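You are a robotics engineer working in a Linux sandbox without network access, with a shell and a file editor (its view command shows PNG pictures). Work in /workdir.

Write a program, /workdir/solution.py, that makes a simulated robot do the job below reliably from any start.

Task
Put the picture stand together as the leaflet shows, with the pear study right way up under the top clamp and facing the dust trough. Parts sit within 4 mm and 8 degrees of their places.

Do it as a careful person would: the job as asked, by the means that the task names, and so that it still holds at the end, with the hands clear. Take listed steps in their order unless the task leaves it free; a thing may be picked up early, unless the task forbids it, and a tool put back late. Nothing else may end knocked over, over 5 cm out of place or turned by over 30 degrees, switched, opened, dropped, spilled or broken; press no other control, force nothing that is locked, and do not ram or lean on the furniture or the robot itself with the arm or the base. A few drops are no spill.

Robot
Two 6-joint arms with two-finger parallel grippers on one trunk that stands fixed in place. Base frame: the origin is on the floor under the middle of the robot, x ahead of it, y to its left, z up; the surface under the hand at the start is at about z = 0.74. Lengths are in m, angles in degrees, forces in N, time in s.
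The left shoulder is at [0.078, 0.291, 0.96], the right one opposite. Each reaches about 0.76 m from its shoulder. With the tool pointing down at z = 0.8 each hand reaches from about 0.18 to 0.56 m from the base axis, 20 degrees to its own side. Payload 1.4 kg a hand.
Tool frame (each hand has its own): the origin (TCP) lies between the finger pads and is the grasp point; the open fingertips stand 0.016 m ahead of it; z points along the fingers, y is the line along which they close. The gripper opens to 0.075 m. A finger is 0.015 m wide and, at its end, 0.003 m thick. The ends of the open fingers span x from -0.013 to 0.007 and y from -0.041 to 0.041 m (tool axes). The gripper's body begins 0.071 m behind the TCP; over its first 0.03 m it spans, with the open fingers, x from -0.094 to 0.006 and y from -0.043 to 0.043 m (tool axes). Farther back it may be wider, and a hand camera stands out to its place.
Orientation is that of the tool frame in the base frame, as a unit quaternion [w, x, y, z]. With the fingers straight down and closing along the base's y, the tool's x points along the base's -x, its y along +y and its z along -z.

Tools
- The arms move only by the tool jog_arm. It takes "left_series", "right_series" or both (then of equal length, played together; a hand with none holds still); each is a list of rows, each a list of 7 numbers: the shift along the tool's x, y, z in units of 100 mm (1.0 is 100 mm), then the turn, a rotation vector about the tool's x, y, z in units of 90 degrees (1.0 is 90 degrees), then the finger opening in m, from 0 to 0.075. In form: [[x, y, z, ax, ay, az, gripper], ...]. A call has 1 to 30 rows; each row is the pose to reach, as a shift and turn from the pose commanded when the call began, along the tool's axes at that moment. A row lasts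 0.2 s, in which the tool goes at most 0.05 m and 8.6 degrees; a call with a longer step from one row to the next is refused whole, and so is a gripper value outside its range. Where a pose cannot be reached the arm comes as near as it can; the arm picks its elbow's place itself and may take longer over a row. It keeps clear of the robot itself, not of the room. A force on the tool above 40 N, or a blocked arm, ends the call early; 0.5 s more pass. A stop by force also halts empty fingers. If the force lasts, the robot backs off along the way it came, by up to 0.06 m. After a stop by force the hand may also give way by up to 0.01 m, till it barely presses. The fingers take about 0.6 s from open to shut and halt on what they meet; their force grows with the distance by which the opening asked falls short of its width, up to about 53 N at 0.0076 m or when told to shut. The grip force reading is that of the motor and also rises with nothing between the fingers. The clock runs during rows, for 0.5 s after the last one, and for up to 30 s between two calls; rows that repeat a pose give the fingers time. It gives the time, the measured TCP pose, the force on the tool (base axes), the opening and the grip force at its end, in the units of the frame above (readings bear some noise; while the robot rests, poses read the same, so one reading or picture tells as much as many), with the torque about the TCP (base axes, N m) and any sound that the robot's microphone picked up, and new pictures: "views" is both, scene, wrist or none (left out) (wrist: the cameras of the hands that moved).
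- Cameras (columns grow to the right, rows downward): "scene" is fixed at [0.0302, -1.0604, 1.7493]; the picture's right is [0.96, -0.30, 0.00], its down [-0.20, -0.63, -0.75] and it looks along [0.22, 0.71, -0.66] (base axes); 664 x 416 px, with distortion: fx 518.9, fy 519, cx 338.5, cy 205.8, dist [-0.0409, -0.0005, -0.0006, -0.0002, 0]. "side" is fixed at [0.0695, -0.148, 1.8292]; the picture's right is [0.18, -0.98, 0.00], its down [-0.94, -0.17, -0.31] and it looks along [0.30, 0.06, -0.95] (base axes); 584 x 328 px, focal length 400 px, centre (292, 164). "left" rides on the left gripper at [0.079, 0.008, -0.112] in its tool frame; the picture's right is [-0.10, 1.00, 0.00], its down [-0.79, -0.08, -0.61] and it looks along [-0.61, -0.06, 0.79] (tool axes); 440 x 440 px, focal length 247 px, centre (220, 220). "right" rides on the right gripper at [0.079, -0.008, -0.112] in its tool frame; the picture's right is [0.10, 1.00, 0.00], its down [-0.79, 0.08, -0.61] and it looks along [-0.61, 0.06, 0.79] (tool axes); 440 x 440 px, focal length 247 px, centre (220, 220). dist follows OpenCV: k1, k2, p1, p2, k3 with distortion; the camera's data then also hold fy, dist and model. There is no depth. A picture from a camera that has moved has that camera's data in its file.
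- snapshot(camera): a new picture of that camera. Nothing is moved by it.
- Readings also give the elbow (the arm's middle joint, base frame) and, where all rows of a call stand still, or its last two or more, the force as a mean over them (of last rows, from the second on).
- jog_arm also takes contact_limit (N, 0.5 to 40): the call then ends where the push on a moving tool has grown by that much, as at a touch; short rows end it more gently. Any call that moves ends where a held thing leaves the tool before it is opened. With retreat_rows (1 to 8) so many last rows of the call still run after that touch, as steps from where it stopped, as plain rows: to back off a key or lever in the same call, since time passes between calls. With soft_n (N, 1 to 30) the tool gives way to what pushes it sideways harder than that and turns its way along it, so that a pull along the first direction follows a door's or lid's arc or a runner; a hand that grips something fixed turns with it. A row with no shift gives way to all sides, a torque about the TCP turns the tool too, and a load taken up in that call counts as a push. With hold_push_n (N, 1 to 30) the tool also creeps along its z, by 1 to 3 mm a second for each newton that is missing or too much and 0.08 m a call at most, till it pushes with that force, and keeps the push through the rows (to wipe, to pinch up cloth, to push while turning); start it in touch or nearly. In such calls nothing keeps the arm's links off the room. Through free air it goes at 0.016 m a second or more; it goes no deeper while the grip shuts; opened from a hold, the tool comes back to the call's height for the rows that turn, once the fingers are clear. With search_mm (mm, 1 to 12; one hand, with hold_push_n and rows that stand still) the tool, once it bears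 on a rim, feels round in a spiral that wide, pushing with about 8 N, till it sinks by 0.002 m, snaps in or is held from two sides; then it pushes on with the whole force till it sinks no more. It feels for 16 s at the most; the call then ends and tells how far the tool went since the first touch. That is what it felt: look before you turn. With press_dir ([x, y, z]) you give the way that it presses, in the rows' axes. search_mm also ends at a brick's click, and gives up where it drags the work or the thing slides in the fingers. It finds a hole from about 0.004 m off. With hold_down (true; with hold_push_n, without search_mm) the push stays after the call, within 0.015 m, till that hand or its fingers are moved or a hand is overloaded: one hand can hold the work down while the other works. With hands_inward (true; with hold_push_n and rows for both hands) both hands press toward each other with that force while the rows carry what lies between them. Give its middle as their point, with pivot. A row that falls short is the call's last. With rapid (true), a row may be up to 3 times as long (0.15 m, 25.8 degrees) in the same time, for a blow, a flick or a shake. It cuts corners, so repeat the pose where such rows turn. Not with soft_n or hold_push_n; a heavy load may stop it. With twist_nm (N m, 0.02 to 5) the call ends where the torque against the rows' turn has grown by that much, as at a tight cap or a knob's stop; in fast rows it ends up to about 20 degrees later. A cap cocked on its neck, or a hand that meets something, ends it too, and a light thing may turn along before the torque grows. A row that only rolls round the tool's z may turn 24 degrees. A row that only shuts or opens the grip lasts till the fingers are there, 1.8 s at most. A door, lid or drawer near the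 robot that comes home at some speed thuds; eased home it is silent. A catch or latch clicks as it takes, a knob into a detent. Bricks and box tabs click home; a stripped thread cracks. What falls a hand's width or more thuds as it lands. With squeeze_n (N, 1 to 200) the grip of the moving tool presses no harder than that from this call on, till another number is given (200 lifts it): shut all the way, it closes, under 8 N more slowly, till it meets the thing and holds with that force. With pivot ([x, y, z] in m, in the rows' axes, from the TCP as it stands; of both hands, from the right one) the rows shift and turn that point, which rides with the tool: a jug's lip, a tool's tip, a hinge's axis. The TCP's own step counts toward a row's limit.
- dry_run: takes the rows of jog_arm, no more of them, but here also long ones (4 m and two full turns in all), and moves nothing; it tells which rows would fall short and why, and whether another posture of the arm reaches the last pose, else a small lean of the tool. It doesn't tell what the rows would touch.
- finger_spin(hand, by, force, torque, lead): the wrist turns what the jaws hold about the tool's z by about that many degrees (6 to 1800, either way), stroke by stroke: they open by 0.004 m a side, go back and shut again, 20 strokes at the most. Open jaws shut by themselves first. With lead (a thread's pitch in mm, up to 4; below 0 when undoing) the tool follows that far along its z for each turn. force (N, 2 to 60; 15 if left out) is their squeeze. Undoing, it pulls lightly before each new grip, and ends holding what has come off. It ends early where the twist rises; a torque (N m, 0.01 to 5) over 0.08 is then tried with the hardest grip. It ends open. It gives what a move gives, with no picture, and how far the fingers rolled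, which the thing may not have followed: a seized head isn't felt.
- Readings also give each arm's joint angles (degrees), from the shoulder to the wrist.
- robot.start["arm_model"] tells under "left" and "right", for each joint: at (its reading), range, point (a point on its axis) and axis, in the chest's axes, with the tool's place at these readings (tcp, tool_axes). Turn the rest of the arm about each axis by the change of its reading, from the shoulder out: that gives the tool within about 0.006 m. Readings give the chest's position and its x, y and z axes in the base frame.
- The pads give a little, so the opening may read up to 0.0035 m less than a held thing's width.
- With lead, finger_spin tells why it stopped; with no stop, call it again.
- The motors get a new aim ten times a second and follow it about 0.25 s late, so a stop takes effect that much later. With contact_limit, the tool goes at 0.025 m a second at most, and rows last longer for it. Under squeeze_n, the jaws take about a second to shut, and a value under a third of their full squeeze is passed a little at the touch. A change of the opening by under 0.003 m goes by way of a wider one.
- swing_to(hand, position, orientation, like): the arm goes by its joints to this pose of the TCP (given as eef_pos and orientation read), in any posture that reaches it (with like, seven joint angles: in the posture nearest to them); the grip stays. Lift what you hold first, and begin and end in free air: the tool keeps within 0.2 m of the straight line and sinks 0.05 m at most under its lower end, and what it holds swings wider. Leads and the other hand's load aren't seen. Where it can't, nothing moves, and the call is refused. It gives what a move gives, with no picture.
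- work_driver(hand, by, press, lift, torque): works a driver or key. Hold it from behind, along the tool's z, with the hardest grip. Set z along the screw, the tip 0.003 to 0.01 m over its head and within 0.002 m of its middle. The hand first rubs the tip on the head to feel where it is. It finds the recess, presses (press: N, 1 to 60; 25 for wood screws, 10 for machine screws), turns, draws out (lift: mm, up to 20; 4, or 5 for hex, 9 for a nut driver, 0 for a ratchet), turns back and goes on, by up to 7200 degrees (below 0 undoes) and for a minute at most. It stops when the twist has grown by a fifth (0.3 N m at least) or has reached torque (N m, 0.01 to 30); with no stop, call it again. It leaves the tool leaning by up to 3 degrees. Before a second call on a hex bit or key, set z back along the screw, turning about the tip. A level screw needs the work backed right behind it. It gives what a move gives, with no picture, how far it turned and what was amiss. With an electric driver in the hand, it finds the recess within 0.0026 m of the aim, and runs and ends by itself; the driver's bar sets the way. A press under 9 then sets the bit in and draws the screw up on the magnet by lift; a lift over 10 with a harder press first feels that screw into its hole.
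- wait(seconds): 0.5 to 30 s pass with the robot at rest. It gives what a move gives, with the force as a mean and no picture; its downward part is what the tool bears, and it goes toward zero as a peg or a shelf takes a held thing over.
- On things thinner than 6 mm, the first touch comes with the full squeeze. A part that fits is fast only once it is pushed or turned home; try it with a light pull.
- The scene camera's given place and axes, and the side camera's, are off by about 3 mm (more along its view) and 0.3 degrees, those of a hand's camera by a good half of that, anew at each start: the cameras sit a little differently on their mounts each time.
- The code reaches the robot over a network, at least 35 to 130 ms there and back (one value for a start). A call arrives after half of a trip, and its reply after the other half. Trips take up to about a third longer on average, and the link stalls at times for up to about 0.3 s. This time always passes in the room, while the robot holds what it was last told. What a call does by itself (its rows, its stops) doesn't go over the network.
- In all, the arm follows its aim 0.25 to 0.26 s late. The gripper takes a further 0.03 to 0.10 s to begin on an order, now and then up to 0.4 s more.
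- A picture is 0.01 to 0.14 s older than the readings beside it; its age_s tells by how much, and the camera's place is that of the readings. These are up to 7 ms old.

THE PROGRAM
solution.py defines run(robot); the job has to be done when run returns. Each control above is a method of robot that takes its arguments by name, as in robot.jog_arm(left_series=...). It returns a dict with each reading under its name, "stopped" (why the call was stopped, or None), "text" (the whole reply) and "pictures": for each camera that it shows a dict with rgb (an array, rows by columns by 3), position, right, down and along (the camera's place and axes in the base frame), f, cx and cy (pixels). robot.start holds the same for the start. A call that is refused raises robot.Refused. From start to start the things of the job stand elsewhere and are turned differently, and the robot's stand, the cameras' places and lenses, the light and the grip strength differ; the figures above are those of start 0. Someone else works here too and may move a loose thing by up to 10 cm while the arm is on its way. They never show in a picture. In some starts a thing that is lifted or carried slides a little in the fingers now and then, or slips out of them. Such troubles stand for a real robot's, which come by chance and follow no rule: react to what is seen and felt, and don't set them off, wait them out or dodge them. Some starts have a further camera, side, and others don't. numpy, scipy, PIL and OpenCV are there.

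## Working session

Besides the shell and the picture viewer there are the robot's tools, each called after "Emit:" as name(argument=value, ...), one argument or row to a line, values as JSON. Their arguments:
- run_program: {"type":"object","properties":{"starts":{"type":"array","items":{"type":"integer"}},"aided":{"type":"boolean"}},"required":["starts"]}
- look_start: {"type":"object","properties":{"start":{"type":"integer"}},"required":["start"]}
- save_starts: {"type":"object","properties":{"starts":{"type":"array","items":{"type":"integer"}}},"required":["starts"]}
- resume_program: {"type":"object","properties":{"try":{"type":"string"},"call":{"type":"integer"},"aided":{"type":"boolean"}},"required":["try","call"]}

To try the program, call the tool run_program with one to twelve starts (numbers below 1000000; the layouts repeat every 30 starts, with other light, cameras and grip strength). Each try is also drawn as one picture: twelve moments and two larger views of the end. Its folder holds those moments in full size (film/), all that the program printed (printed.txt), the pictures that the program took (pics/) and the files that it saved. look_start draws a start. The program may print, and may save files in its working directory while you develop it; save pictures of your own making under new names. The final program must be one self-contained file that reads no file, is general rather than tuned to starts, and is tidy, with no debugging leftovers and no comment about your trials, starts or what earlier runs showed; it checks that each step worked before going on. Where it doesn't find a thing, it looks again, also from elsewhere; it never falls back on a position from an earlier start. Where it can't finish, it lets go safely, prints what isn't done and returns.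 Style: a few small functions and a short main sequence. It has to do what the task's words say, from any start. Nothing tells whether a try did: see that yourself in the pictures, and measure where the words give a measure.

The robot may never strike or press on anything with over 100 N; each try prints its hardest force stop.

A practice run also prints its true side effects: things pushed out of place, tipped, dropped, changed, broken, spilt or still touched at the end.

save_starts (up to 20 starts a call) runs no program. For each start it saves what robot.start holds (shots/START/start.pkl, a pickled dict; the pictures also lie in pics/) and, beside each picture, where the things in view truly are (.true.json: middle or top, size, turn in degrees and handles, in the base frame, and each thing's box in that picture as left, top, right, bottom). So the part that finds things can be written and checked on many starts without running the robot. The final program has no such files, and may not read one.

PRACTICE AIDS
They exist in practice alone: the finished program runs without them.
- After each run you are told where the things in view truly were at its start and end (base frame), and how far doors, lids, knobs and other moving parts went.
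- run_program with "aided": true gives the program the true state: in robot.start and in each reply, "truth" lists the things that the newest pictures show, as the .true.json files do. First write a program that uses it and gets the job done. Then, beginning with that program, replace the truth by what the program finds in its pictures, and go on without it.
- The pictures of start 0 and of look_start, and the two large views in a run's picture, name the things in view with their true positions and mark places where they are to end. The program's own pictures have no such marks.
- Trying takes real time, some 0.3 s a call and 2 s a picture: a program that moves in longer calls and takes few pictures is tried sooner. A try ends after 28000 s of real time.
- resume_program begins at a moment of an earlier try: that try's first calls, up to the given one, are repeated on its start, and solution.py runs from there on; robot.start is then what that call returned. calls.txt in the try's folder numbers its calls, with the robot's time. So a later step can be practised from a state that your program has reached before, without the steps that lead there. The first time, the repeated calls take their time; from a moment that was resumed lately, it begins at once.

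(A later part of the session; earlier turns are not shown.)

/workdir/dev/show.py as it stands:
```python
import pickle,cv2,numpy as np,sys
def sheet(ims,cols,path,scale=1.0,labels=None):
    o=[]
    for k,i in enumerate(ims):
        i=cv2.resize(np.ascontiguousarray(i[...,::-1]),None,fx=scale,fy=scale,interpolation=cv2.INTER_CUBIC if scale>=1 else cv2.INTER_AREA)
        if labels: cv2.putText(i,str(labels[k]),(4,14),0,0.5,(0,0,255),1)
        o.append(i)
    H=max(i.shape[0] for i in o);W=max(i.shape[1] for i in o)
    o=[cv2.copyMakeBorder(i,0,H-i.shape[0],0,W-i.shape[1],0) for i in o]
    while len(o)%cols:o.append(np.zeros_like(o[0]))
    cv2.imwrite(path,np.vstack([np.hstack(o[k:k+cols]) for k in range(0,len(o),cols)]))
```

View /workdir/start0/pics/000_scene.png

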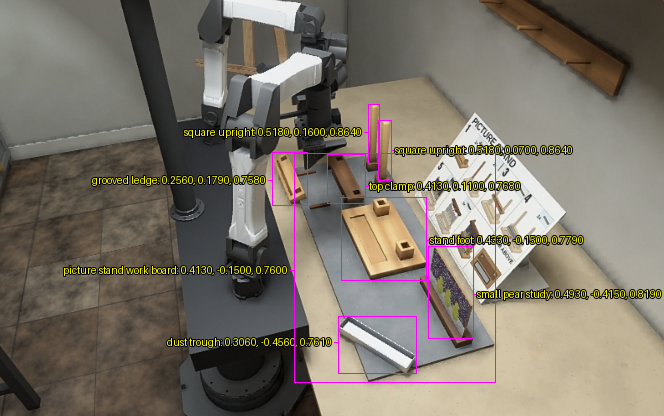

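View /workdir/start0/pics/000_right.png

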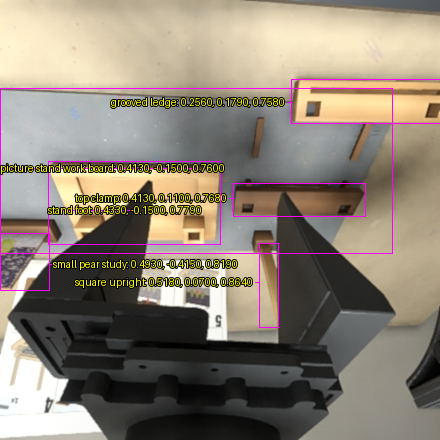

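```bash
cd /workdir && cat shots/0/pics/000_side.true.json | head -60; ls shots/0 shots/0/pics; cat > dev/t10.py <<'E'
import json,numpy as np,sys,pickle
sys.path.insert(0,'dev')
from show import sheet
ims=[]
for s in range(30):
    tr=json.load(open(f'shots/{s}/pics/000_side.true.json'))['things'];d={t['name']:t for t in tr}
    b=np.array(d['picture stand work board']['centre'])
    print(s,b[:2],*[(n[:5],np.round(d[n]['centre'],3).tolist(),{k:v for k,v in d[n].items() if k not in('name','centre','box','size','top')}) for n in('grooved ledge','top clamp','dust trough') if n in d])
    ims.append(pickle.load(open(f'shots/{s}/start.pkl','rb'))['pictures']['side']['rgb'][60:280,100:480])
sheet(ims,5,'pics/all_side.png',1.0,list(range(30)))
E
./py dev/t10.py
```

```text
{"time_s": 0.0, "things": [{"name": "square upright", "centre": [0.518, 0.16, 0.864], "size": [0.018, 0.018, 0.22], "yaw": -90.0, "tilt": 0, "foot_top_z": [0.754, 0.974], "box": [197, 75, 219, 116]}, {"name": "square upright", "centre": [0.518, 0.07, 0.864], "size": [0.018, 0.018, 0.22], "yaw": -90.0, "tilt": 0, "foot_top_z": [0.754, 0.974], "box": [233, 81, 246, 103]}, {"name": "grooved ledge", "centre": [0.256, 0.179, 0.758], "size": [0.216, 0.05, 0.02], "yaw": -89.0, "tilt": 18, "foot_top_z": [0.74, 0.776], "box": [147, 186, 228, 216]}, {"name": "small pear study", "centre": [0.493, -0.415, 0.819], "size": [0.18, 0.005, 0.13], "yaw": -90.0, "tilt": 0, "foot_top_z": [0.754, 0.884], "box": [381, 134, 462, 162]}, {"name": "top clamp", "centre": [0.413, 0.11, 0.768], "size": [0.216, 0.05, 0.028], "yaw": -90.0, "tilt": 0, "foot_top_z": [0.754, 0.782], "box": [192, 136, 238, 162]}, {"name": "dust trough", "centre": [0.306, -0.456, 0.761], "size": [0.18, 0.04, 0.022], "yaw": -54.0, "tilt": 0, "foot_top_z": [0.75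, 0.772], "box": [389, 203, 455, 246]}, {"name": "stand foot", "centre": [0.433, -0.15, 0.779], "size": [0.25, 0.15, 0.058], "yaw": -90.0, "tilt": 0, "foot_top_z": [0.75, 0.808], "box": [288, 129, 364, 195]}, {"name": "picture stand work board", "centre": [0.413, -0.15, 0.76], "size": [0.76, 0.3, 0.04], "yaw": -90.0, "tilt": 0, "foot_top_z": [0.74, 0.78], "box": [173, 100, 453, 247]}]}shots/0:
pics
start.pkl

shots/0/pics:
000_left.json
000_left.png
000_left.true.json
000_right.json
000_right.png
000_right.true.json
000_scene.json
000_scene.png
000_scene.true.json
000_side.json
000_side.png
000_side.true.json
0 [ 0.413 -0.15 ] ('groov', [0.256, 0.179, 0.758], {'yaw': -89.0, 'tilt': 18, 'foot_top_z': [0.74, 0.776]}) ('top c', [0.413, 0.11, 0.768], {'yaw': -90.0, 'tilt': 0, 'foot_top_z': [0.754, 0.782]}) ('dust ', [0.306, -0.456, 0.761], {'yaw': -54.0, 'tilt': 0, 'foot_top_z': [0.75, 0.772]})
1 [ 0.463 -0.15 ] ('groov', [0.298, 0.011, 0.757], {'yaw': 93.0, 'tilt': 13, 'foot_top_z': [0.74, 0.774]}) ('top c', [0.473, 0.222, 0.764], {'yaw': 178.0, 'tilt': 28, 'foot_top_z': [0.74, 0.788]}) ('dust ', [0.336, -0.344, 0.761], {'yaw': 103.0, 'tilt': 0, 'foot_top_z': [0.75, 0.772]})
2 [ 0.463 -0.2  ] ('groov', [0.327, 0.03, 0.766], {'yaw': -86.0, 'tilt': 22, 'foot_top_z': [0.745, 0.788]}) ('top c', [0.463, 0.06, 0.768], {'yaw': -90.0, 'tilt': 0, 'foot_top_z': [0.754, 0.782]}) ('dust ', [0.429, -0.433, 0.761], {'yaw': 78.0, 'tilt': 0, 'foot_top_z': [0.75, 0.772]})
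3 [ 0.463 -0.1  ] ('groov', [0.38, 0.226, 0.767], {'yaw': -110.0, 'tilt': 4, 'foot_top_z': [0.75, 0.785]}) ('top c', [0.496, 0.244, 0.768], {'yaw': 95.0, 'tilt': 9, 'foot_top_z': [0.75, 0.785]}) ('dust ', [0.386, -0.335, 0.761], {'yaw': 150.0, 'tilt': 0, 'foot_top_z': [0.75, 0.772]})
4 [ 0.413 -0.2  ] ('groov', [0.276, 0.019, 0.766], {'yaw': -70.0, 'tilt': 13, 'foot_top_z': [0.74, 0.792]}) ('top c', [0.413, 0.06, 0.768], {'yaw': -90.0, 'tilt': 0, 'foot_top_z': [0.754, 0.782]}) ('dust ', [0.276, -0.446, 0.761], {'yaw': 83.0, 'tilt': 0, 'foot_top_z': [0.75, 0.772]})
5 [ 0.413 -0.1  ] ('groov', [0.289, 0.16, 0.765], {'yaw': -61.0, 'tilt': 3, 'foot_top_z': [0.75, 0.779]}) ('top c', [0.451, 0.25, 0.767], {'yaw': 80.0, 'tilt': 8, 'foot_top_z': [0.75, 0.784]}) ('dust ', [0.3, -0.229, 0.761], {'yaw': -89.0, 'tilt': 0, 'foot_top_z': [0.75, 0.772]})
6 [ 0.463 -0.15 ] ('groov', [0.325, 0.044, 0.765], {'yaw': 98.0, 'tilt': 22, 'foot_top_z': [0.741, 0.79]}) ('top c', [0.463, 0.11, 0.768], {'yaw': -90.0, 'tilt': 0, 'foot_top_z': [0.754, 0.782]}) ('dust ', [0.324, -0.357, 0.761], {'yaw': 94.0, 'tilt': 0, 'foot_top_z': [0.75, 0.772]})
7 [ 0.463 -0.15 ] ('groov', [0.363, 0.11, 0.768], {'yaw': -90.0, 'tilt': 0, 'foot_top_z': [0.758, 0.778]}) ('top c', [0.463, 0.11, 0.768], {'yaw': -90.0, 'tilt': 0, 'foot_top_z': [0.754, 0.782]}) ('dust ', [0.353, -0.418, 0.761], {'yaw': 81.0, 'tilt': 0, 'foot_top_z': [0.75, 0.772]})
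8 [ 0.413 -0.1  ] ('groov', [0.239, 0.153, 0.756], {'yaw': -87.0, 'tilt': 11, 'foot_top_z': [0.74, 0.771]}) ('top c', [0.413, 0.16, 0.768], {'yaw': -90.0, 'tilt': 0, 'foot_top_z': [0.754, 0.782]}) ('dust ', [0.31, -0.415, 0.761], {'yaw': -113.0, 'tilt': 0, 'foot_top_z': [0.75, 0.772]})
9 [ 0.413 -0.1  ] ('groov', [0.262, 0.063, 0.761], {'yaw': -83.0, 'tilt': 19, 'foot_top_z': [0.74, 0.782]}) ('top c', [0.413, 0.16, 0.768], {'yaw': -90.0, 'tilt': 0, 'foot_top_z': [0.754, 0.782]}) ('dust ', [0.296, -0.348, 0.761], {'yaw': -35.0, 'tilt': 0, 'foot_top_z': [0.75, 0.772]})
10 [ 0.413 -0.25 ] ('groov', [0.295, -0.049, 0.767], {'yaw': -85.0, 'tilt': 4, 'foot_top_z': [0.75, 0.784]}) ('top c', [0.413, 0.01, 0.768], {'yaw': -90.0, 'tilt': 0, 'foot_top_z': [0.754, 0.782]}) ('dust ', [0.372, -0.568, 0.761], {'yaw': -113.0, 'tilt': 0, 'foot_top_z': [0.75, 0.772]})
11 [ 0.413 -0.2  ] ('groov', [0.322, 0.101, 0.766], {'yaw': 82.0, 'tilt': 3, 'foot_top_z': [0.75, 0.782]}) ('top c', [0.443, 0.102, 0.766], {'yaw': 81.0, 'tilt': 2, 'foot_top_z': [0.748, 0.785]}) ('dust ', [0.346, -0.445, 0.761], {'yaw': -25.0, 'tilt': 0, 'foot_top_z': [0.75, 0.772]})
12 [ 0.413 -0.1  ] ('groov', [0.349, 0.189, 0.767], {'yaw': -91.0, 'tilt': 16, 'foot_top_z': [0.75, 0.784]}) ('top c', [0.413, 0.16, 0.768], {'yaw': -90.0, 'tilt': 0, 'foot_top_z': [0.754, 0.782]}) ('dust ', [0.309, -0.358, 0.761], {'yaw': -172.0, 'tilt': 0, 'foot_top_z': [0.75, 0.772]})
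13 [ 0.463 -0.2  ] ('groov', [0.348, 0.099, 0.766], {'yaw': 103.0, 'tilt': 3, 'foot_top_z': [0.75, 0.782]}) ('top c', [0.463, 0.06, 0.768], {'yaw': -90.0, 'tilt': 0, 'foot_top_z': [0.754, 0.782]}) ('dust ', [0.298, -0.411, 0.758], {'yaw': -97.0, 'tilt': 13, 'foot_top_z': [0.74, 0.776]})
14 [ 0.413 -0.15 ] ('groov', [0.313, 0.11, 0.768], {'yaw': -90.0, 'tilt': 0, 'foot_top_z': [0.758, 0.778]}) ('top c', [0.413, 0.11, 0.768], {'yaw': -90.0, 'tilt': 0, 'foot_top_z': [0.754, 0.782]}) ('dust ', [0.281, -0.268, 0.761], {'yaw': -93.0, 'tilt': 0, 'foot_top_z': [0.75, 0.772]})
15 [ 0.463 -0.25 ] ('groov', [0.363, 0.01, 0.768], {'yaw': -90.0, 'tilt': 0, 'foot_top_z': [0.758, 0.778]}) ('top c', [0.463, 0.01, 0.768], {'yaw': -90.0, 'tilt': 0, 'foot_top_z': [0.754, 0.782]}) ('dust ', [0.385, -0.484, 0.761], {'yaw': -46.0, 'tilt': 0, 'foot_top_z': [0.75, 0.772]})
16 [ 0.413 -0.05 ] ('groov', [0.258, -0.029, 0.759], {'yaw': -82.0, 'tilt': 13, 'foot_top_z': [0.74, 0.778]}) ('top c', [0.413, 0.21, 0.768], {'yaw': -90.0, 'tilt': 0, 'foot_top_z': [0.754, 0.782]}) ('dust ', [0.306, -0.33, 0.761], {'yaw': 74.0, 'tilt': 0, 'foot_top_z': [0.75, 0.772]})
17 [ 0.463 -0.1  ] ('groov', [0.334, 0.118, 0.766], {'yaw': -69.0, 'tilt': 3, 'foot_top_z': [0.75, 0.782]}) ('top c', [0.463, 0.16, 0.768], {'yaw': -90.0, 'tilt': 0, 'foot_top_z': [0.754, 0.782]}) ('dust ', [0.401, -0.442, 0.761], {'yaw': 147.0, 'tilt': 0, 'foot_top_z': [0.75, 0.772]})
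18 [ 0.413 -0.15 ] ('groov', [0.279, 0.025, 0.767], {'yaw': 96.0, 'tilt': 22, 'foot_top_z': [0.744, 0.79]}) ('top c', [0.413, 0.11, 0.768], {'yaw': -90.0, 'tilt': 0, 'foot_top_z': [0.754, 0.782]}) ('dust ', [0.313, -0.34, 0.761], {'yaw': -88.0, 'tilt': 0, 'foot_top_z': [0.75, 0.772]})
19 [ 0.413 -0.2  ] ('groov', [0.285, 0.099, 0.766], {'yaw': 87.0, 'tilt': 3, 'foot_top_z': [0.75, 0.782]}) ('top c', [0.413, 0.06, 0.768], {'yaw': -90.0, 'tilt': 0, 'foot_top_z': [0.754, 0.782]}) ('dust ', [0.317, -0.536, 0.761], {'yaw': -30.0, 'tilt': 0, 'foot_top_z': [0.75, 0.772]})
20 [ 0.463 -0.2  ] ('groov', [0.382, 0.171, 0.765], {'yaw': 83.0, 'tilt': 8, 'foot_top_z': [0.74, 0.789]}) ('top c', [0.463, 0.06, 0.768], {'yaw': -90.0, 'tilt': 0, 'foot_top_z': [0.754, 0.782]}) ('dust ', [0.352, -0.378, 0.761], {'yaw': -87.0, 'tilt': 0, 'foot_top_z': [0.75, 0.772]})
21 [ 0.413 -0.25 ] ('groov', [0.245, -0.102, 0.756], {'yaw': 90.0, 'tilt': 14, 'foot_top_z': [0.74, 0.772]}) ('top c', [0.413, 0.01, 0.768], {'yaw': -90.0, 'tilt': 0, 'foot_top_z': [0.754, 0.782]}) ('dust ', [0.293, -0.576, 0.761], {'yaw': -115.0, 'tilt': 0, 'foot_top_z': [0.75, 0.772]})
22 [ 0.413 -0.15 ] ('groov', [0.251, 0.062, 0.758], {'yaw': 83.0, 'tilt': 12, 'foot_top_z': [0.74, 0.775]}) ('top c', [0.413, 0.11, 0.768], {'yaw': -90.0, 'tilt': 0, 'foot_top_z': [0.754, 0.782]}) ('dust ', [0.27, -0.462, 0.761], {'yaw': 98.0, 'tilt': 0, 'foot_top_z': [0.75, 0.772]})
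23 [ 0.463 -0.2  ] ('groov', [0.358, 0.15, 0.767], {'yaw': 112.0, 'tilt': 9, 'foot_top_z': [0.74, 0.795]}) ('top c', [0.526, 0.186, 0.762], {'yaw': -94.0, 'tilt': 25, 'foot_top_z': [0.729, 0.795]}) ('dust ', [0.361, -0.362, 0.761], {'yaw': -1.0, 'tilt': 0, 'foot_top_z': [0.75, 0.772]})
24 [ 0.413 -0.2  ] ('groov', [0.286, 0.136, 0.768], {'yaw': 98.0, 'tilt': 0, 'foot_top_z': [0.758, 0.778]}) ('top c', [0.413, 0.06, 0.768], {'yaw': -90.0, 'tilt': 0, 'foot_top_z': [0.754, 0.782]}) ('dust ', [0.38, -0.469, 0.761], {'yaw': -90.0, 'tilt': 0, 'foot_top_z': [0.75, 0.772]})
25 [ 0.463 -0.15 ] ('groov', [0.319, 0.128, 0.763], {'yaw': 94.0, 'tilt': 22, 'foot_top_z': [0.741, 0.785]}) ('top c', [0.442, 0.123, 0.768], {'yaw': -90.0, 'tilt': 0, 'foot_top_z': [0.754, 0.782]}) ('dust ', [0.368, -0.466, 0.761], {'yaw': -137.0, 'tilt': 0, 'foot_top_z': [0.75, 0.772]})
26 [ 0.413 -0.1  ] ('groov', [0.267, 0.177, 0.764], {'yaw': 72.0, 'tilt': 11, 'foot_top_z': [0.74, 0.787]}) ('top c', [0.413, 0.16, 0.768], {'yaw': -90.0, 'tilt': 0, 'foot_top_z': [0.754, 0.782]}) ('dust ', [0.368, -0.425, 0.761], {'yaw': 69.0, 'tilt': 0, 'foot_top_z': [0.75, 0.772]})
27 [ 0.463 -0.1  ] ('groov', [0.353, 0.197, 0.766], {'yaw': -85.0, 'tilt': 3, 'foot_top_z': [0.75, 0.782]}) ('top c', [0.463, 0.16, 0.768], {'yaw': -90.0, 'tilt': 0, 'foot_top_z': [0.754, 0.782]}) ('dust ', [0.323, -0.399, 0.761], {'yaw': 113.0, 'tilt': 0, 'foot_top_z': [0.75, 0.772]})
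28 [ 0.413 -0.05 ] ('groov', [0.307, 0.224, 0.768], {'yaw': -100.0, 'tilt': 0, 'foot_top_z': [0.758, 0.778]}) ('top c', [0.448, 0.291, 0.767], {'yaw': 93.0, 'tilt': 8, 'foot_top_z': [0.75, 0.785]}) ('dust ', [0.316, -0.326, 0.761], {'yaw': 124.0, 'tilt': 0, 'foot_top_z': [0.75, 0.772]})
29 [ 0.413 -0.15 ] ('groov', [0.313, 0.11, 0.768], {'yaw': -90.0, 'tilt': 0, 'foot_top_z': [0.758, 0.778]}) ('top c', [0.413, 0.11, 0.768], {'yaw': -90.0, 'tilt': 0, 'foot_top_z': [0.754, 0.782]}) ('dust ', [0.354, -0.498, 0.761], {'yaw': -13.0, 'tilt': 0, 'foot_top_z': [0.75, 0.772]})
```

View /workdir/pics/all_side.png

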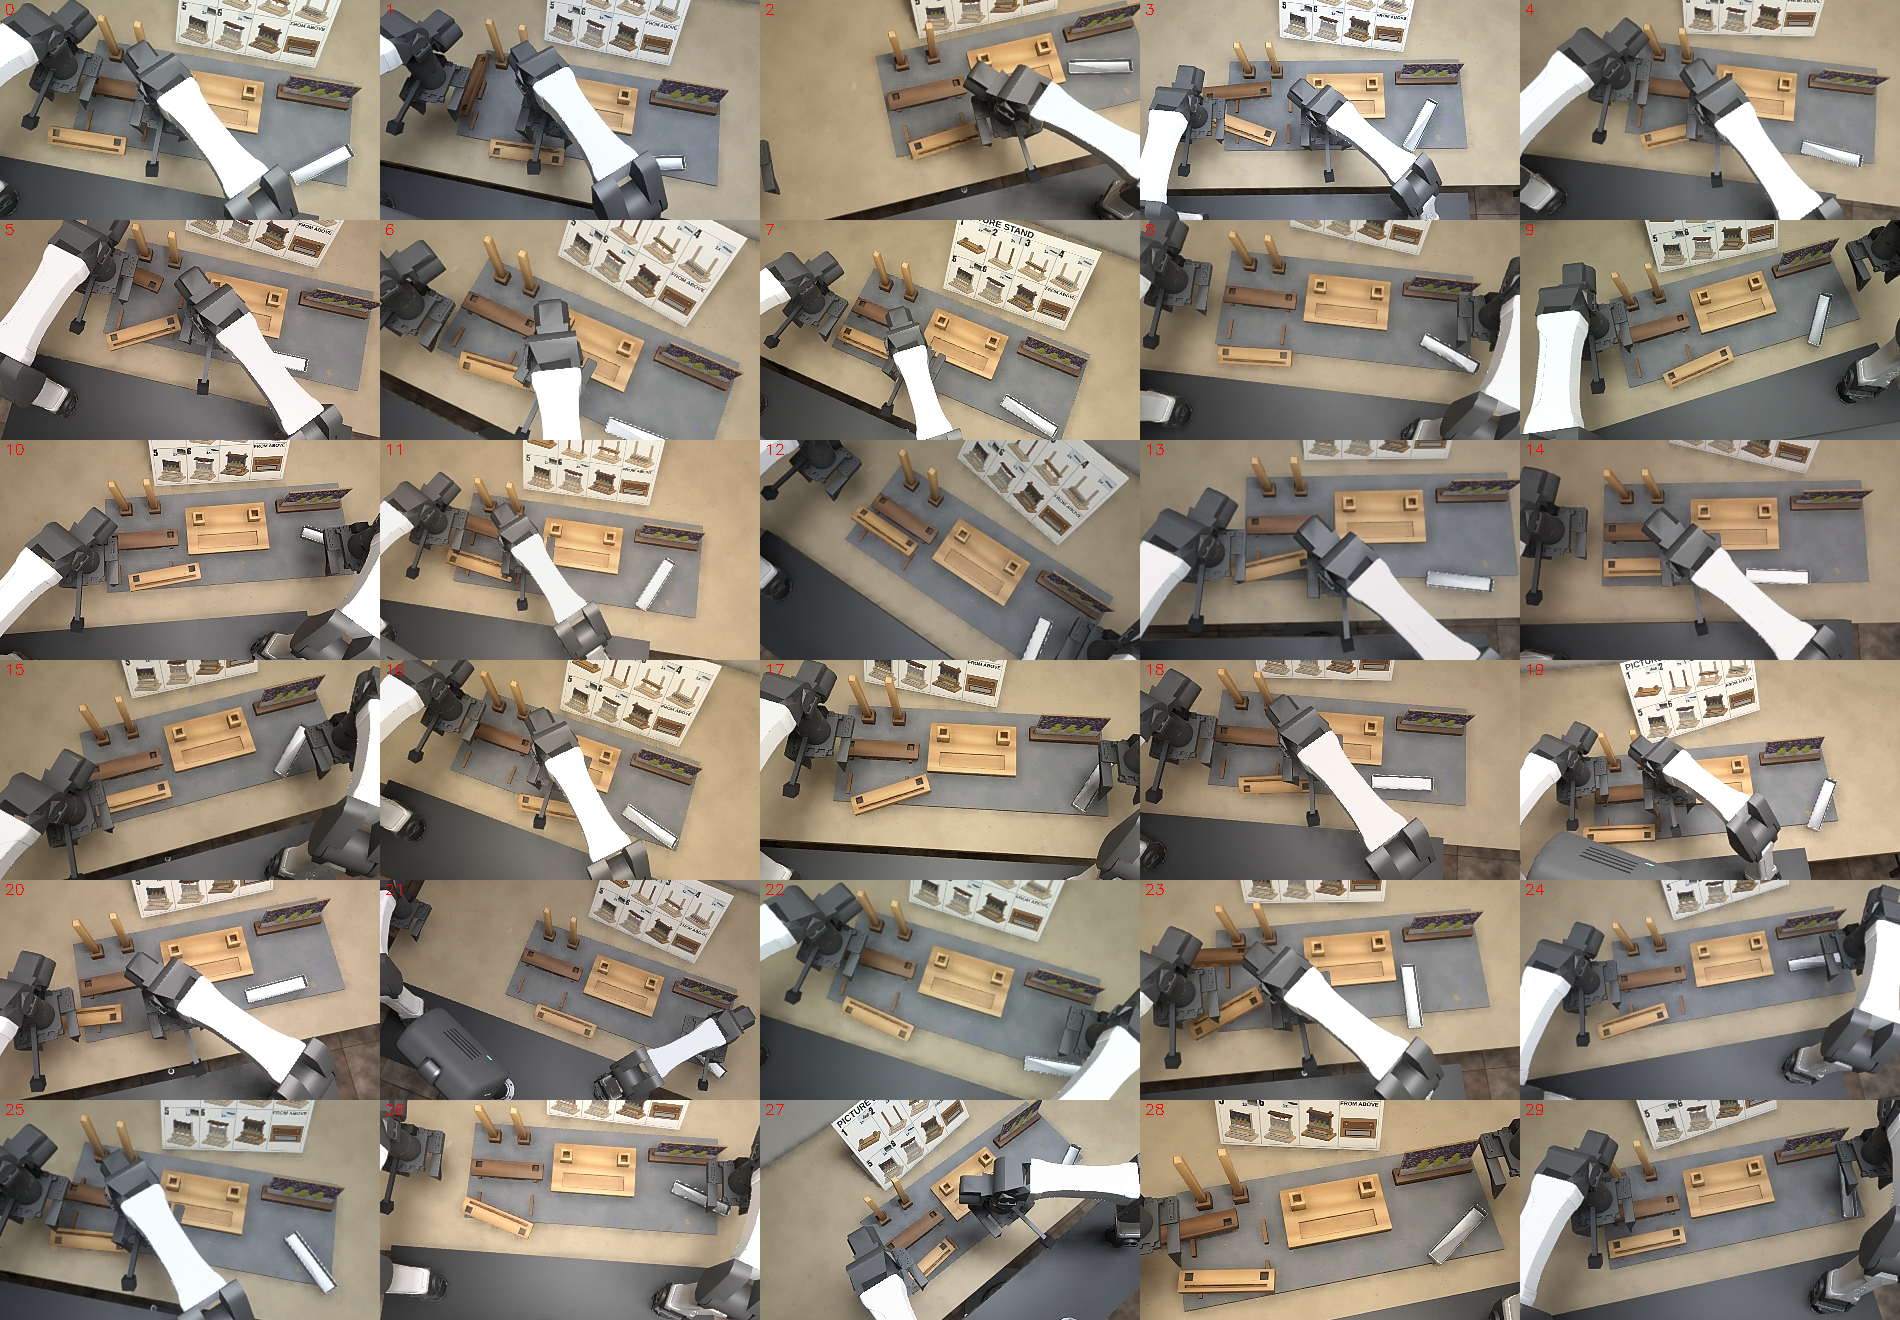

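```bash
cd /workdir && ls pics; ls runs/004_start29 runs/003_start0; cat start0/pics/000_scene.json | head -c 1200
```

```text
all_side.png
m1.png
m2.png
runs/003_start0:
calls.txt
film
film.png
log.pkl
pics
printed.txt
solution.py

runs/004_start29:
calls.txt
film
film.png
log.pkl
pics
printed.txt
solution.py
{"position": [0.0302, -1.0604, 1.7493], "right": [0.9553, -0.2957, 0.0], "down": [-0.1965, -0.6347, -0.7474], "along": [0.221, 0.7139, -0.6644], "f": 518.9, "cx": 338.5, "cy": 205.8, "fy": 519.0, "dist": [-0.0409, -0.0005, -0.0006, -0.0002, 0], "model": "radial", "age_s": 0.087}
```

```bash
cd /workdir && cat > dev/t10.py <<'E'
import json,numpy as np,sys,pickle
sys.path.insert(0,'dev')
from show import sheet
ims=[]
for s in range(30):
    p=pickle.load(open(f'shots/{s}/start.pkl','rb'))['pictures']
    ims.append(p['scene']['rgb']);print(s,list(p),{k:v for k,v in p['scene'].items() if k in('position','f','fy','dist','model','cx','cy')},p['scene']['rgb'].shape)
sheet(ims,5,'pics/all_scene.png',0.6,list(range(30)))
E
./py dev/t10.py | head -12
```

```text
0 ['scene', 'right', 'left', 'side'] {'position': array([ 0.0302, -1.0604,  1.7493]), 'f': 518.9, 'cx': 338.5, 'cy': 205.8, 'fy': 519.0, 'dist': array([-0.0409, -0.0005, -0.0006, -0.0002,  0.    ]), 'model': 'radial'} (416, 664, 3)
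1 ['scene', 'right', 'left', 'side'] {'position': array([ 0.1032, -0.7922,  1.4531]), 'f': 422.0, 'cx': 338.5, 'cy': 205.8, 'fy': 422.1, 'dist': array([-0.0409, -0.0005, -0.0006, -0.0002,  0.    ]), 'model': 'radial'} (416, 664, 3)
2 ['scene', 'right', 'left', 'side'] {'position': array([ 0.0454, -0.84  ,  1.4685]), 'f': 458.9, 'cx': 338.5, 'cy': 205.8, 'fy': 458.9, 'dist': array([-0.0409, -0.0005, -0.0006, -0.0002,  0.    ]), 'model': 'radial'} (416, 664, 3)
3 ['scene', 'right', 'left', 'side'] {'position': array([0.3327, 0.6149, 1.5403]), 'f': 438.8, 'cx': 338.5, 'cy': 205.8, 'fy': 438.9, 'dist': array([-0.0409, -0.0005, -0.0006, -0.0002,  0.    ]), 'model': 'radial'} (416, 664, 3)
4 ['scene', 'right', 'left', 'side'] {'position': array([ 0.0065, -0.9922,  1.7919]), 'f': 509.6, 'cx': 338.5, 'cy': 205.8, 'fy': 509.7, 'dist': array([-0.0409, -0.0005, -0.0006, -0.0002,  0.    ]), 'model': 'radial'} (416, 664, 3)
5 ['scene', 'right', 'left', 'side'] {'position': array([ 0.1175, -0.651 ,  1.5828]), 'f': 428.0, 'cx': 338.5, 'cy': 205.8, 'fy': 428.0, 'dist': array([-0.0409, -0.0005, -0.0006, -0.0002,  0.    ]), 'model': 'radial'} (416, 664, 3)
6 ['scene', 'right', 'left', 'side'] {'position': array([ 0.0718, -0.8249,  1.3586]), 'f': 429.2, 'cx': 338.5, 'cy': 205.8, 'fy': 429.3, 'dist': array([-0.0409, -0.0005, -0.0006, -0.0002,  0.    ]), 'model': 'radial'} (416, 664, 3)
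7 ['scene', 'right', 'left', 'side'] {'position': array([ 0.1675, -0.7341,  1.5376]), 'f': 377.0, 'cx': 338.5, 'cy': 205.8, 'fy': 377.1, 'dist': array([-0.0409, -0.0005, -0.0006, -0.0002,  0.    ]), 'model': 'radial'} (416, 664, 3)
8 ['scene', 'right', 'left', 'side'] {'position': array([0.5239, 0.5149, 1.5604]), 'f': 520.5, 'cx': 338.5, 'cy': 205.8, 'fy': 520.6, 'dist': array([-0.0409, -0.0005, -0.0006, -0.0002,  0.    ]), 'model': 'radial'} (416, 664, 3)
9 ['scene', 'right', 'left', 'side'] {'position': array([ 0.632 , -0.6056,  1.5712]), 'f': 375.5, 'cx': 338.5, 'cy': 205.8, 'fy': 375.5, 'dist': array([-0.0409, -0.0005, -0.0006, -0.0002,  0.    ]), 'model': 'radial'} (416, 664, 3)
10 ['scene', 'right', 'left', 'side'] {'position': array([ 0.6406, -0.7645,  1.6217]), 'f': 365.1, 'cx': 338.5, 'cy': 205.8, 'fy': 365.1, 'dist': array([-0.0409, -0.0005, -0.0006, -0.0002,  0.    ]), 'model': 'radial'} (416, 664, 3)
11 ['scene', 'right', 'left', 'side'] {'position': array([ 0.0364, -0.7929,  1.4888]), 'f': 415.6, 'cx': 338.5, 'cy': 205.8, 'fy': 415.7, 'dist': array([-0.0409, -0.0005, -0.0006, -0.0002,  0.    ]), 'model': 'radial'} (416, 664, 3)
```

View /workdir/pics/all_scene.png

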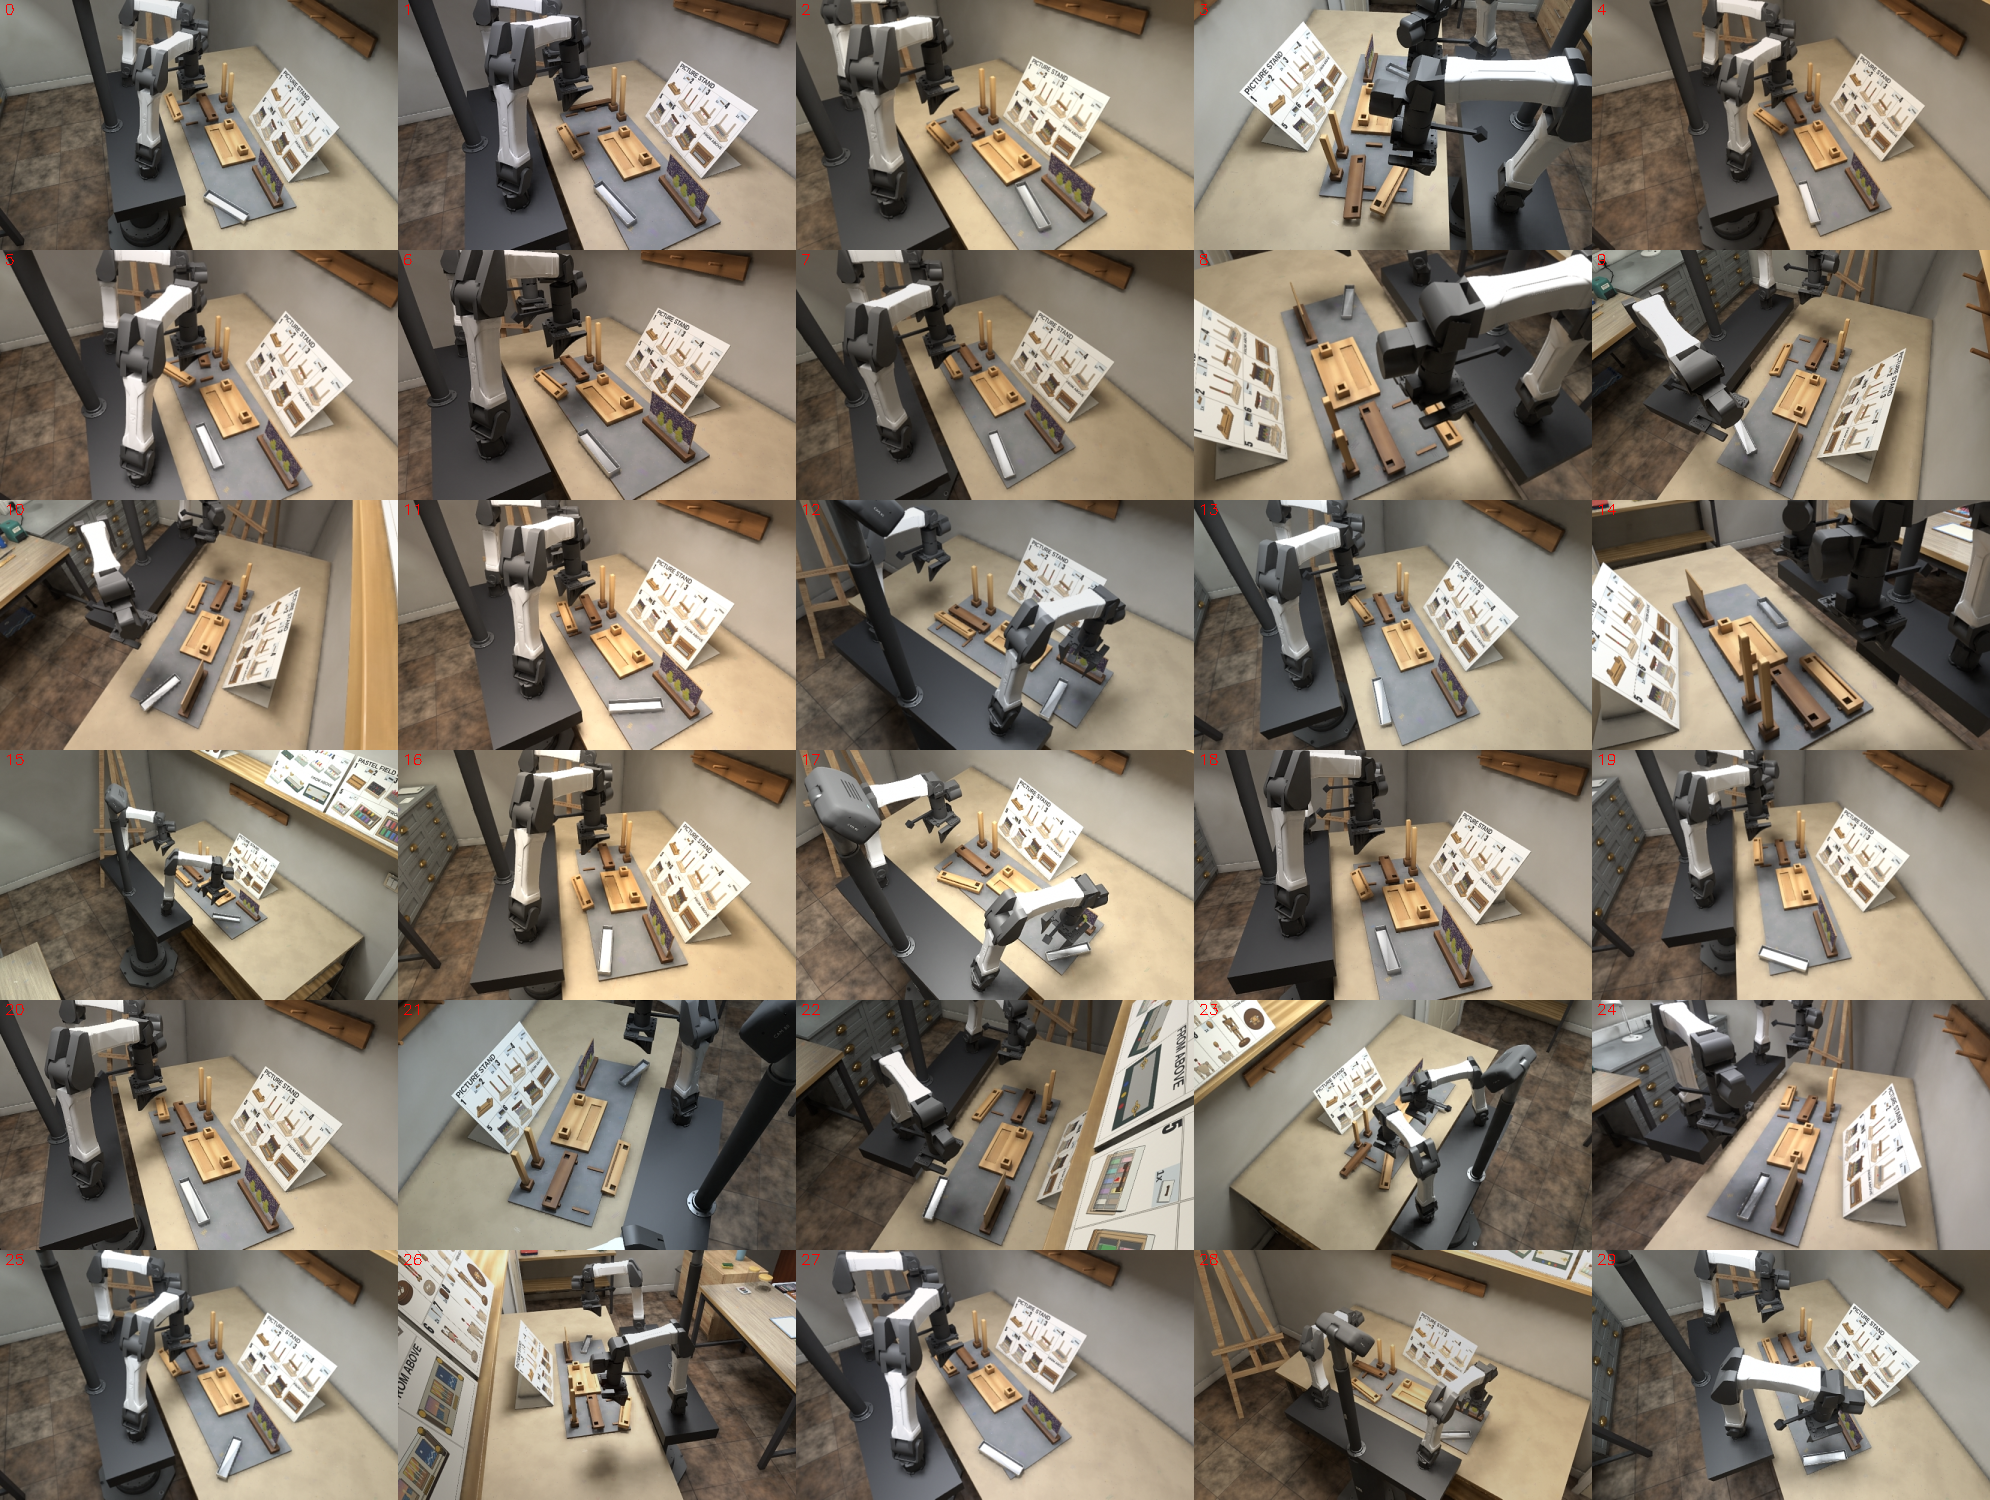

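```bash
cd /workdir && df -h . | tail -1; ls runs/004_start29/pics | head -5; head -8 runs/004_start29/calls.txt | cut -c1-200; cat runs/004_start29/pics/$(ls runs/004_start29/pics | grep json | sed -n 6p) | head -c 600; echo; tail -25 runs/008_start8/printed.txt | cut -c1-250; sed -n '/^def run/,$p' solution.py
```

```text
/dev/vda        252G  1.6G   80G   2% /
000_left.json
000_left.png
000_right.json
000_right.png
000_scene.json
1 6.6 s jog_arm
2 10.3 s jog_arm
3 17.2 s jog_arm
4 23.8 s jog_arm
5 27.6 s jog_arm
6 27.6 s snapshot
7 29.2 s wait
8 29.9 s snapshot
{"position": [0.4089, 0.0185, 0.9691], "right": [0.7546, -0.4459, 0.4813], "down": [-0.6483, -0.6199, 0.4422], "along": [0.1012, -0.6457, -0.7568], "f": 246.7, "cx": 220.0, "cy": 220.0, "age_s": 0.015}
[ 0.00  0.57  1.56 -2.13  0.00  0.00]
1.0 (0, 0, 0) [ 0.12  0.32  0.02  0.12  0.09  0.13] [-0.90  0.50 -2.20] lead [ 0.28  0.98  0.78 -0.82  0.66  0.47]
1.0 (0, 0, 0) [-0.21  0.08  0.44 -0.26 -0.05 -0.34] [-1.00 -1.30 -2.30] lead [ 0.52  1.00  0.34 -0.52  0.74  0.85]
1.0 (0, 0, 0) [-0.18 -0.04  0.34 -0.29 -0.21 -0.02] [-0.20 -0.70 -0.90] lead [ 0.64  1.06  0.13 -0.31  0.93  0.77]
1.0 (0, 0, 0) [ 0.21 -0.09 -0.24  0.29 -0.03 -0.03] [-0.40  1.40  1.60] lead [ 0.38  1.14  0.48 -0.69  0.90  0.79]
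1.0 (1, 0, 0) [ 0.01 -0.09  0.40 -0.19  0.20 -0.09] [-1.20 -0.50 -1.50] lead [ 0.43  1.20  0.01 -0.42  0.69  0.87]
1.0 (1, -1, 0) [ 0.13  0.17 -0.14 -0.21  0.15  0.08] [ 1.20  0.60 -0.60] lead [ 0.30  1.01  0.27 -0.26  0.60  0.76]
1.0 (1, -1, -5) [ 0.11 -0.22  0.26 -0.08 -0.04  0.12] [-1.00  0.70  0.30] lead [ 0.23  1.28 -0.03 -0.24  0.69  0.67]
1.0 (1, -1, 0) [-0.15  0.63 -0.51  0.11  0.03  0.22] [ 2.20 -0.90 -1.70] lead [ 0.42  0.58  0.55 -0.38  0.64  0.49]
1.5 (0, 0, 0) [-0.22  0.31  0.43 -0.50 -0.05 -0.18] [ 0.00 -1.30 -3.60] lead [ 0.62  0.99  0.37 -0.20  0.80  0.78]
1.5 (0, 0, 0) [ 0.31  0.20 -0.36  0.24  0.12  0.21] [ 0.20  1.70  0.10] lead [ 0.25  0.88  0.86 -0.59  0.66  0.52]
1.5 (0, 0, 0) [-0.03  0.42 -0.20  0.29 -0.09 -0.12] [-0.40  0.00 -1.60] lead [ 0.37  0.52  0.95 -0.81  0.79  0.70]
1.5 (0, 0, 0) [ 0.08 -0.62  0.41 -0.30  0.18  0.08] [-0.60  0.00  1.70] lead [ 0.28  1.26  0.48 -0.42  0.59  0.58]
1.5 (1, 0, 0) [-0.07 -0.08  0.24 -0.14 -0.05 -0.08] [-0.50 -0.40 -0.50] lead [ 0.38  1.16  0.36 -0.37  0.69  0.68]
1.5 (1, -1, 0) [-0.19  0.09 -0.44  0.39 -0.19 -0.12] [ 0.90 -0.70  1.70] lead [ 0.55  1.05  0.88 -0.80  0.86  0.78]
1.5 (1, -1, -5) [ 0.13  0.16 -0.08 -0.27  0.15  0.08] [ 1.10  0.60 -0.80] lead [ 0.36  0.91  0.83 -0.42  0.66  0.66]
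1.5 (1, -1, 0) [-0.12  0.08  0.06  0.22 -0.06 -0.10] [-1.00 -0.70 -0.70] lead [ 0.52  0.88  0.74 -0.72  0.76  0.78]
def run(robot):
    np.set_printoptions(precision=2,suppress=True,linewidth=200,floatmode='fixed',sign=' ')
    sc=room(np.array([.413,-.15,.75]))
    a=Arm(robot,'right');T=pose(rot('x',20)@rot('z',-90)@DOWN,[.42,-.17,.93]);a.travel(T,sc);q0=ik('right',T)[0]
    dq=ik('right',pose(None,[0,0,-.01])@T)[0]-q0;s=np.sign(dq+1e-3);print(dq)
    for back,n in ((1.0,2),(1.5,5)):
      lead=s*DEAD
      for d in [(0,0,0)]*4+[(1,0,0),(1,-1,0),(1,-1,-5),(1,-1,0)]:
        q=ik('right',pose(None,np.array(d)/1000)@T)[0];c=q+lead;b=c-s*(2.4*DEAD+back)
        send(a,np.vstack([np.linspace(ik('right',a.cmd)[0],b,4)[1:],np.linspace(b,c,n+1)]),hold=1)
        print(back,d,qr(a)-q,perr(a,q),'lead',c-qr(a));lead+=.7*(q-qr(a))
```

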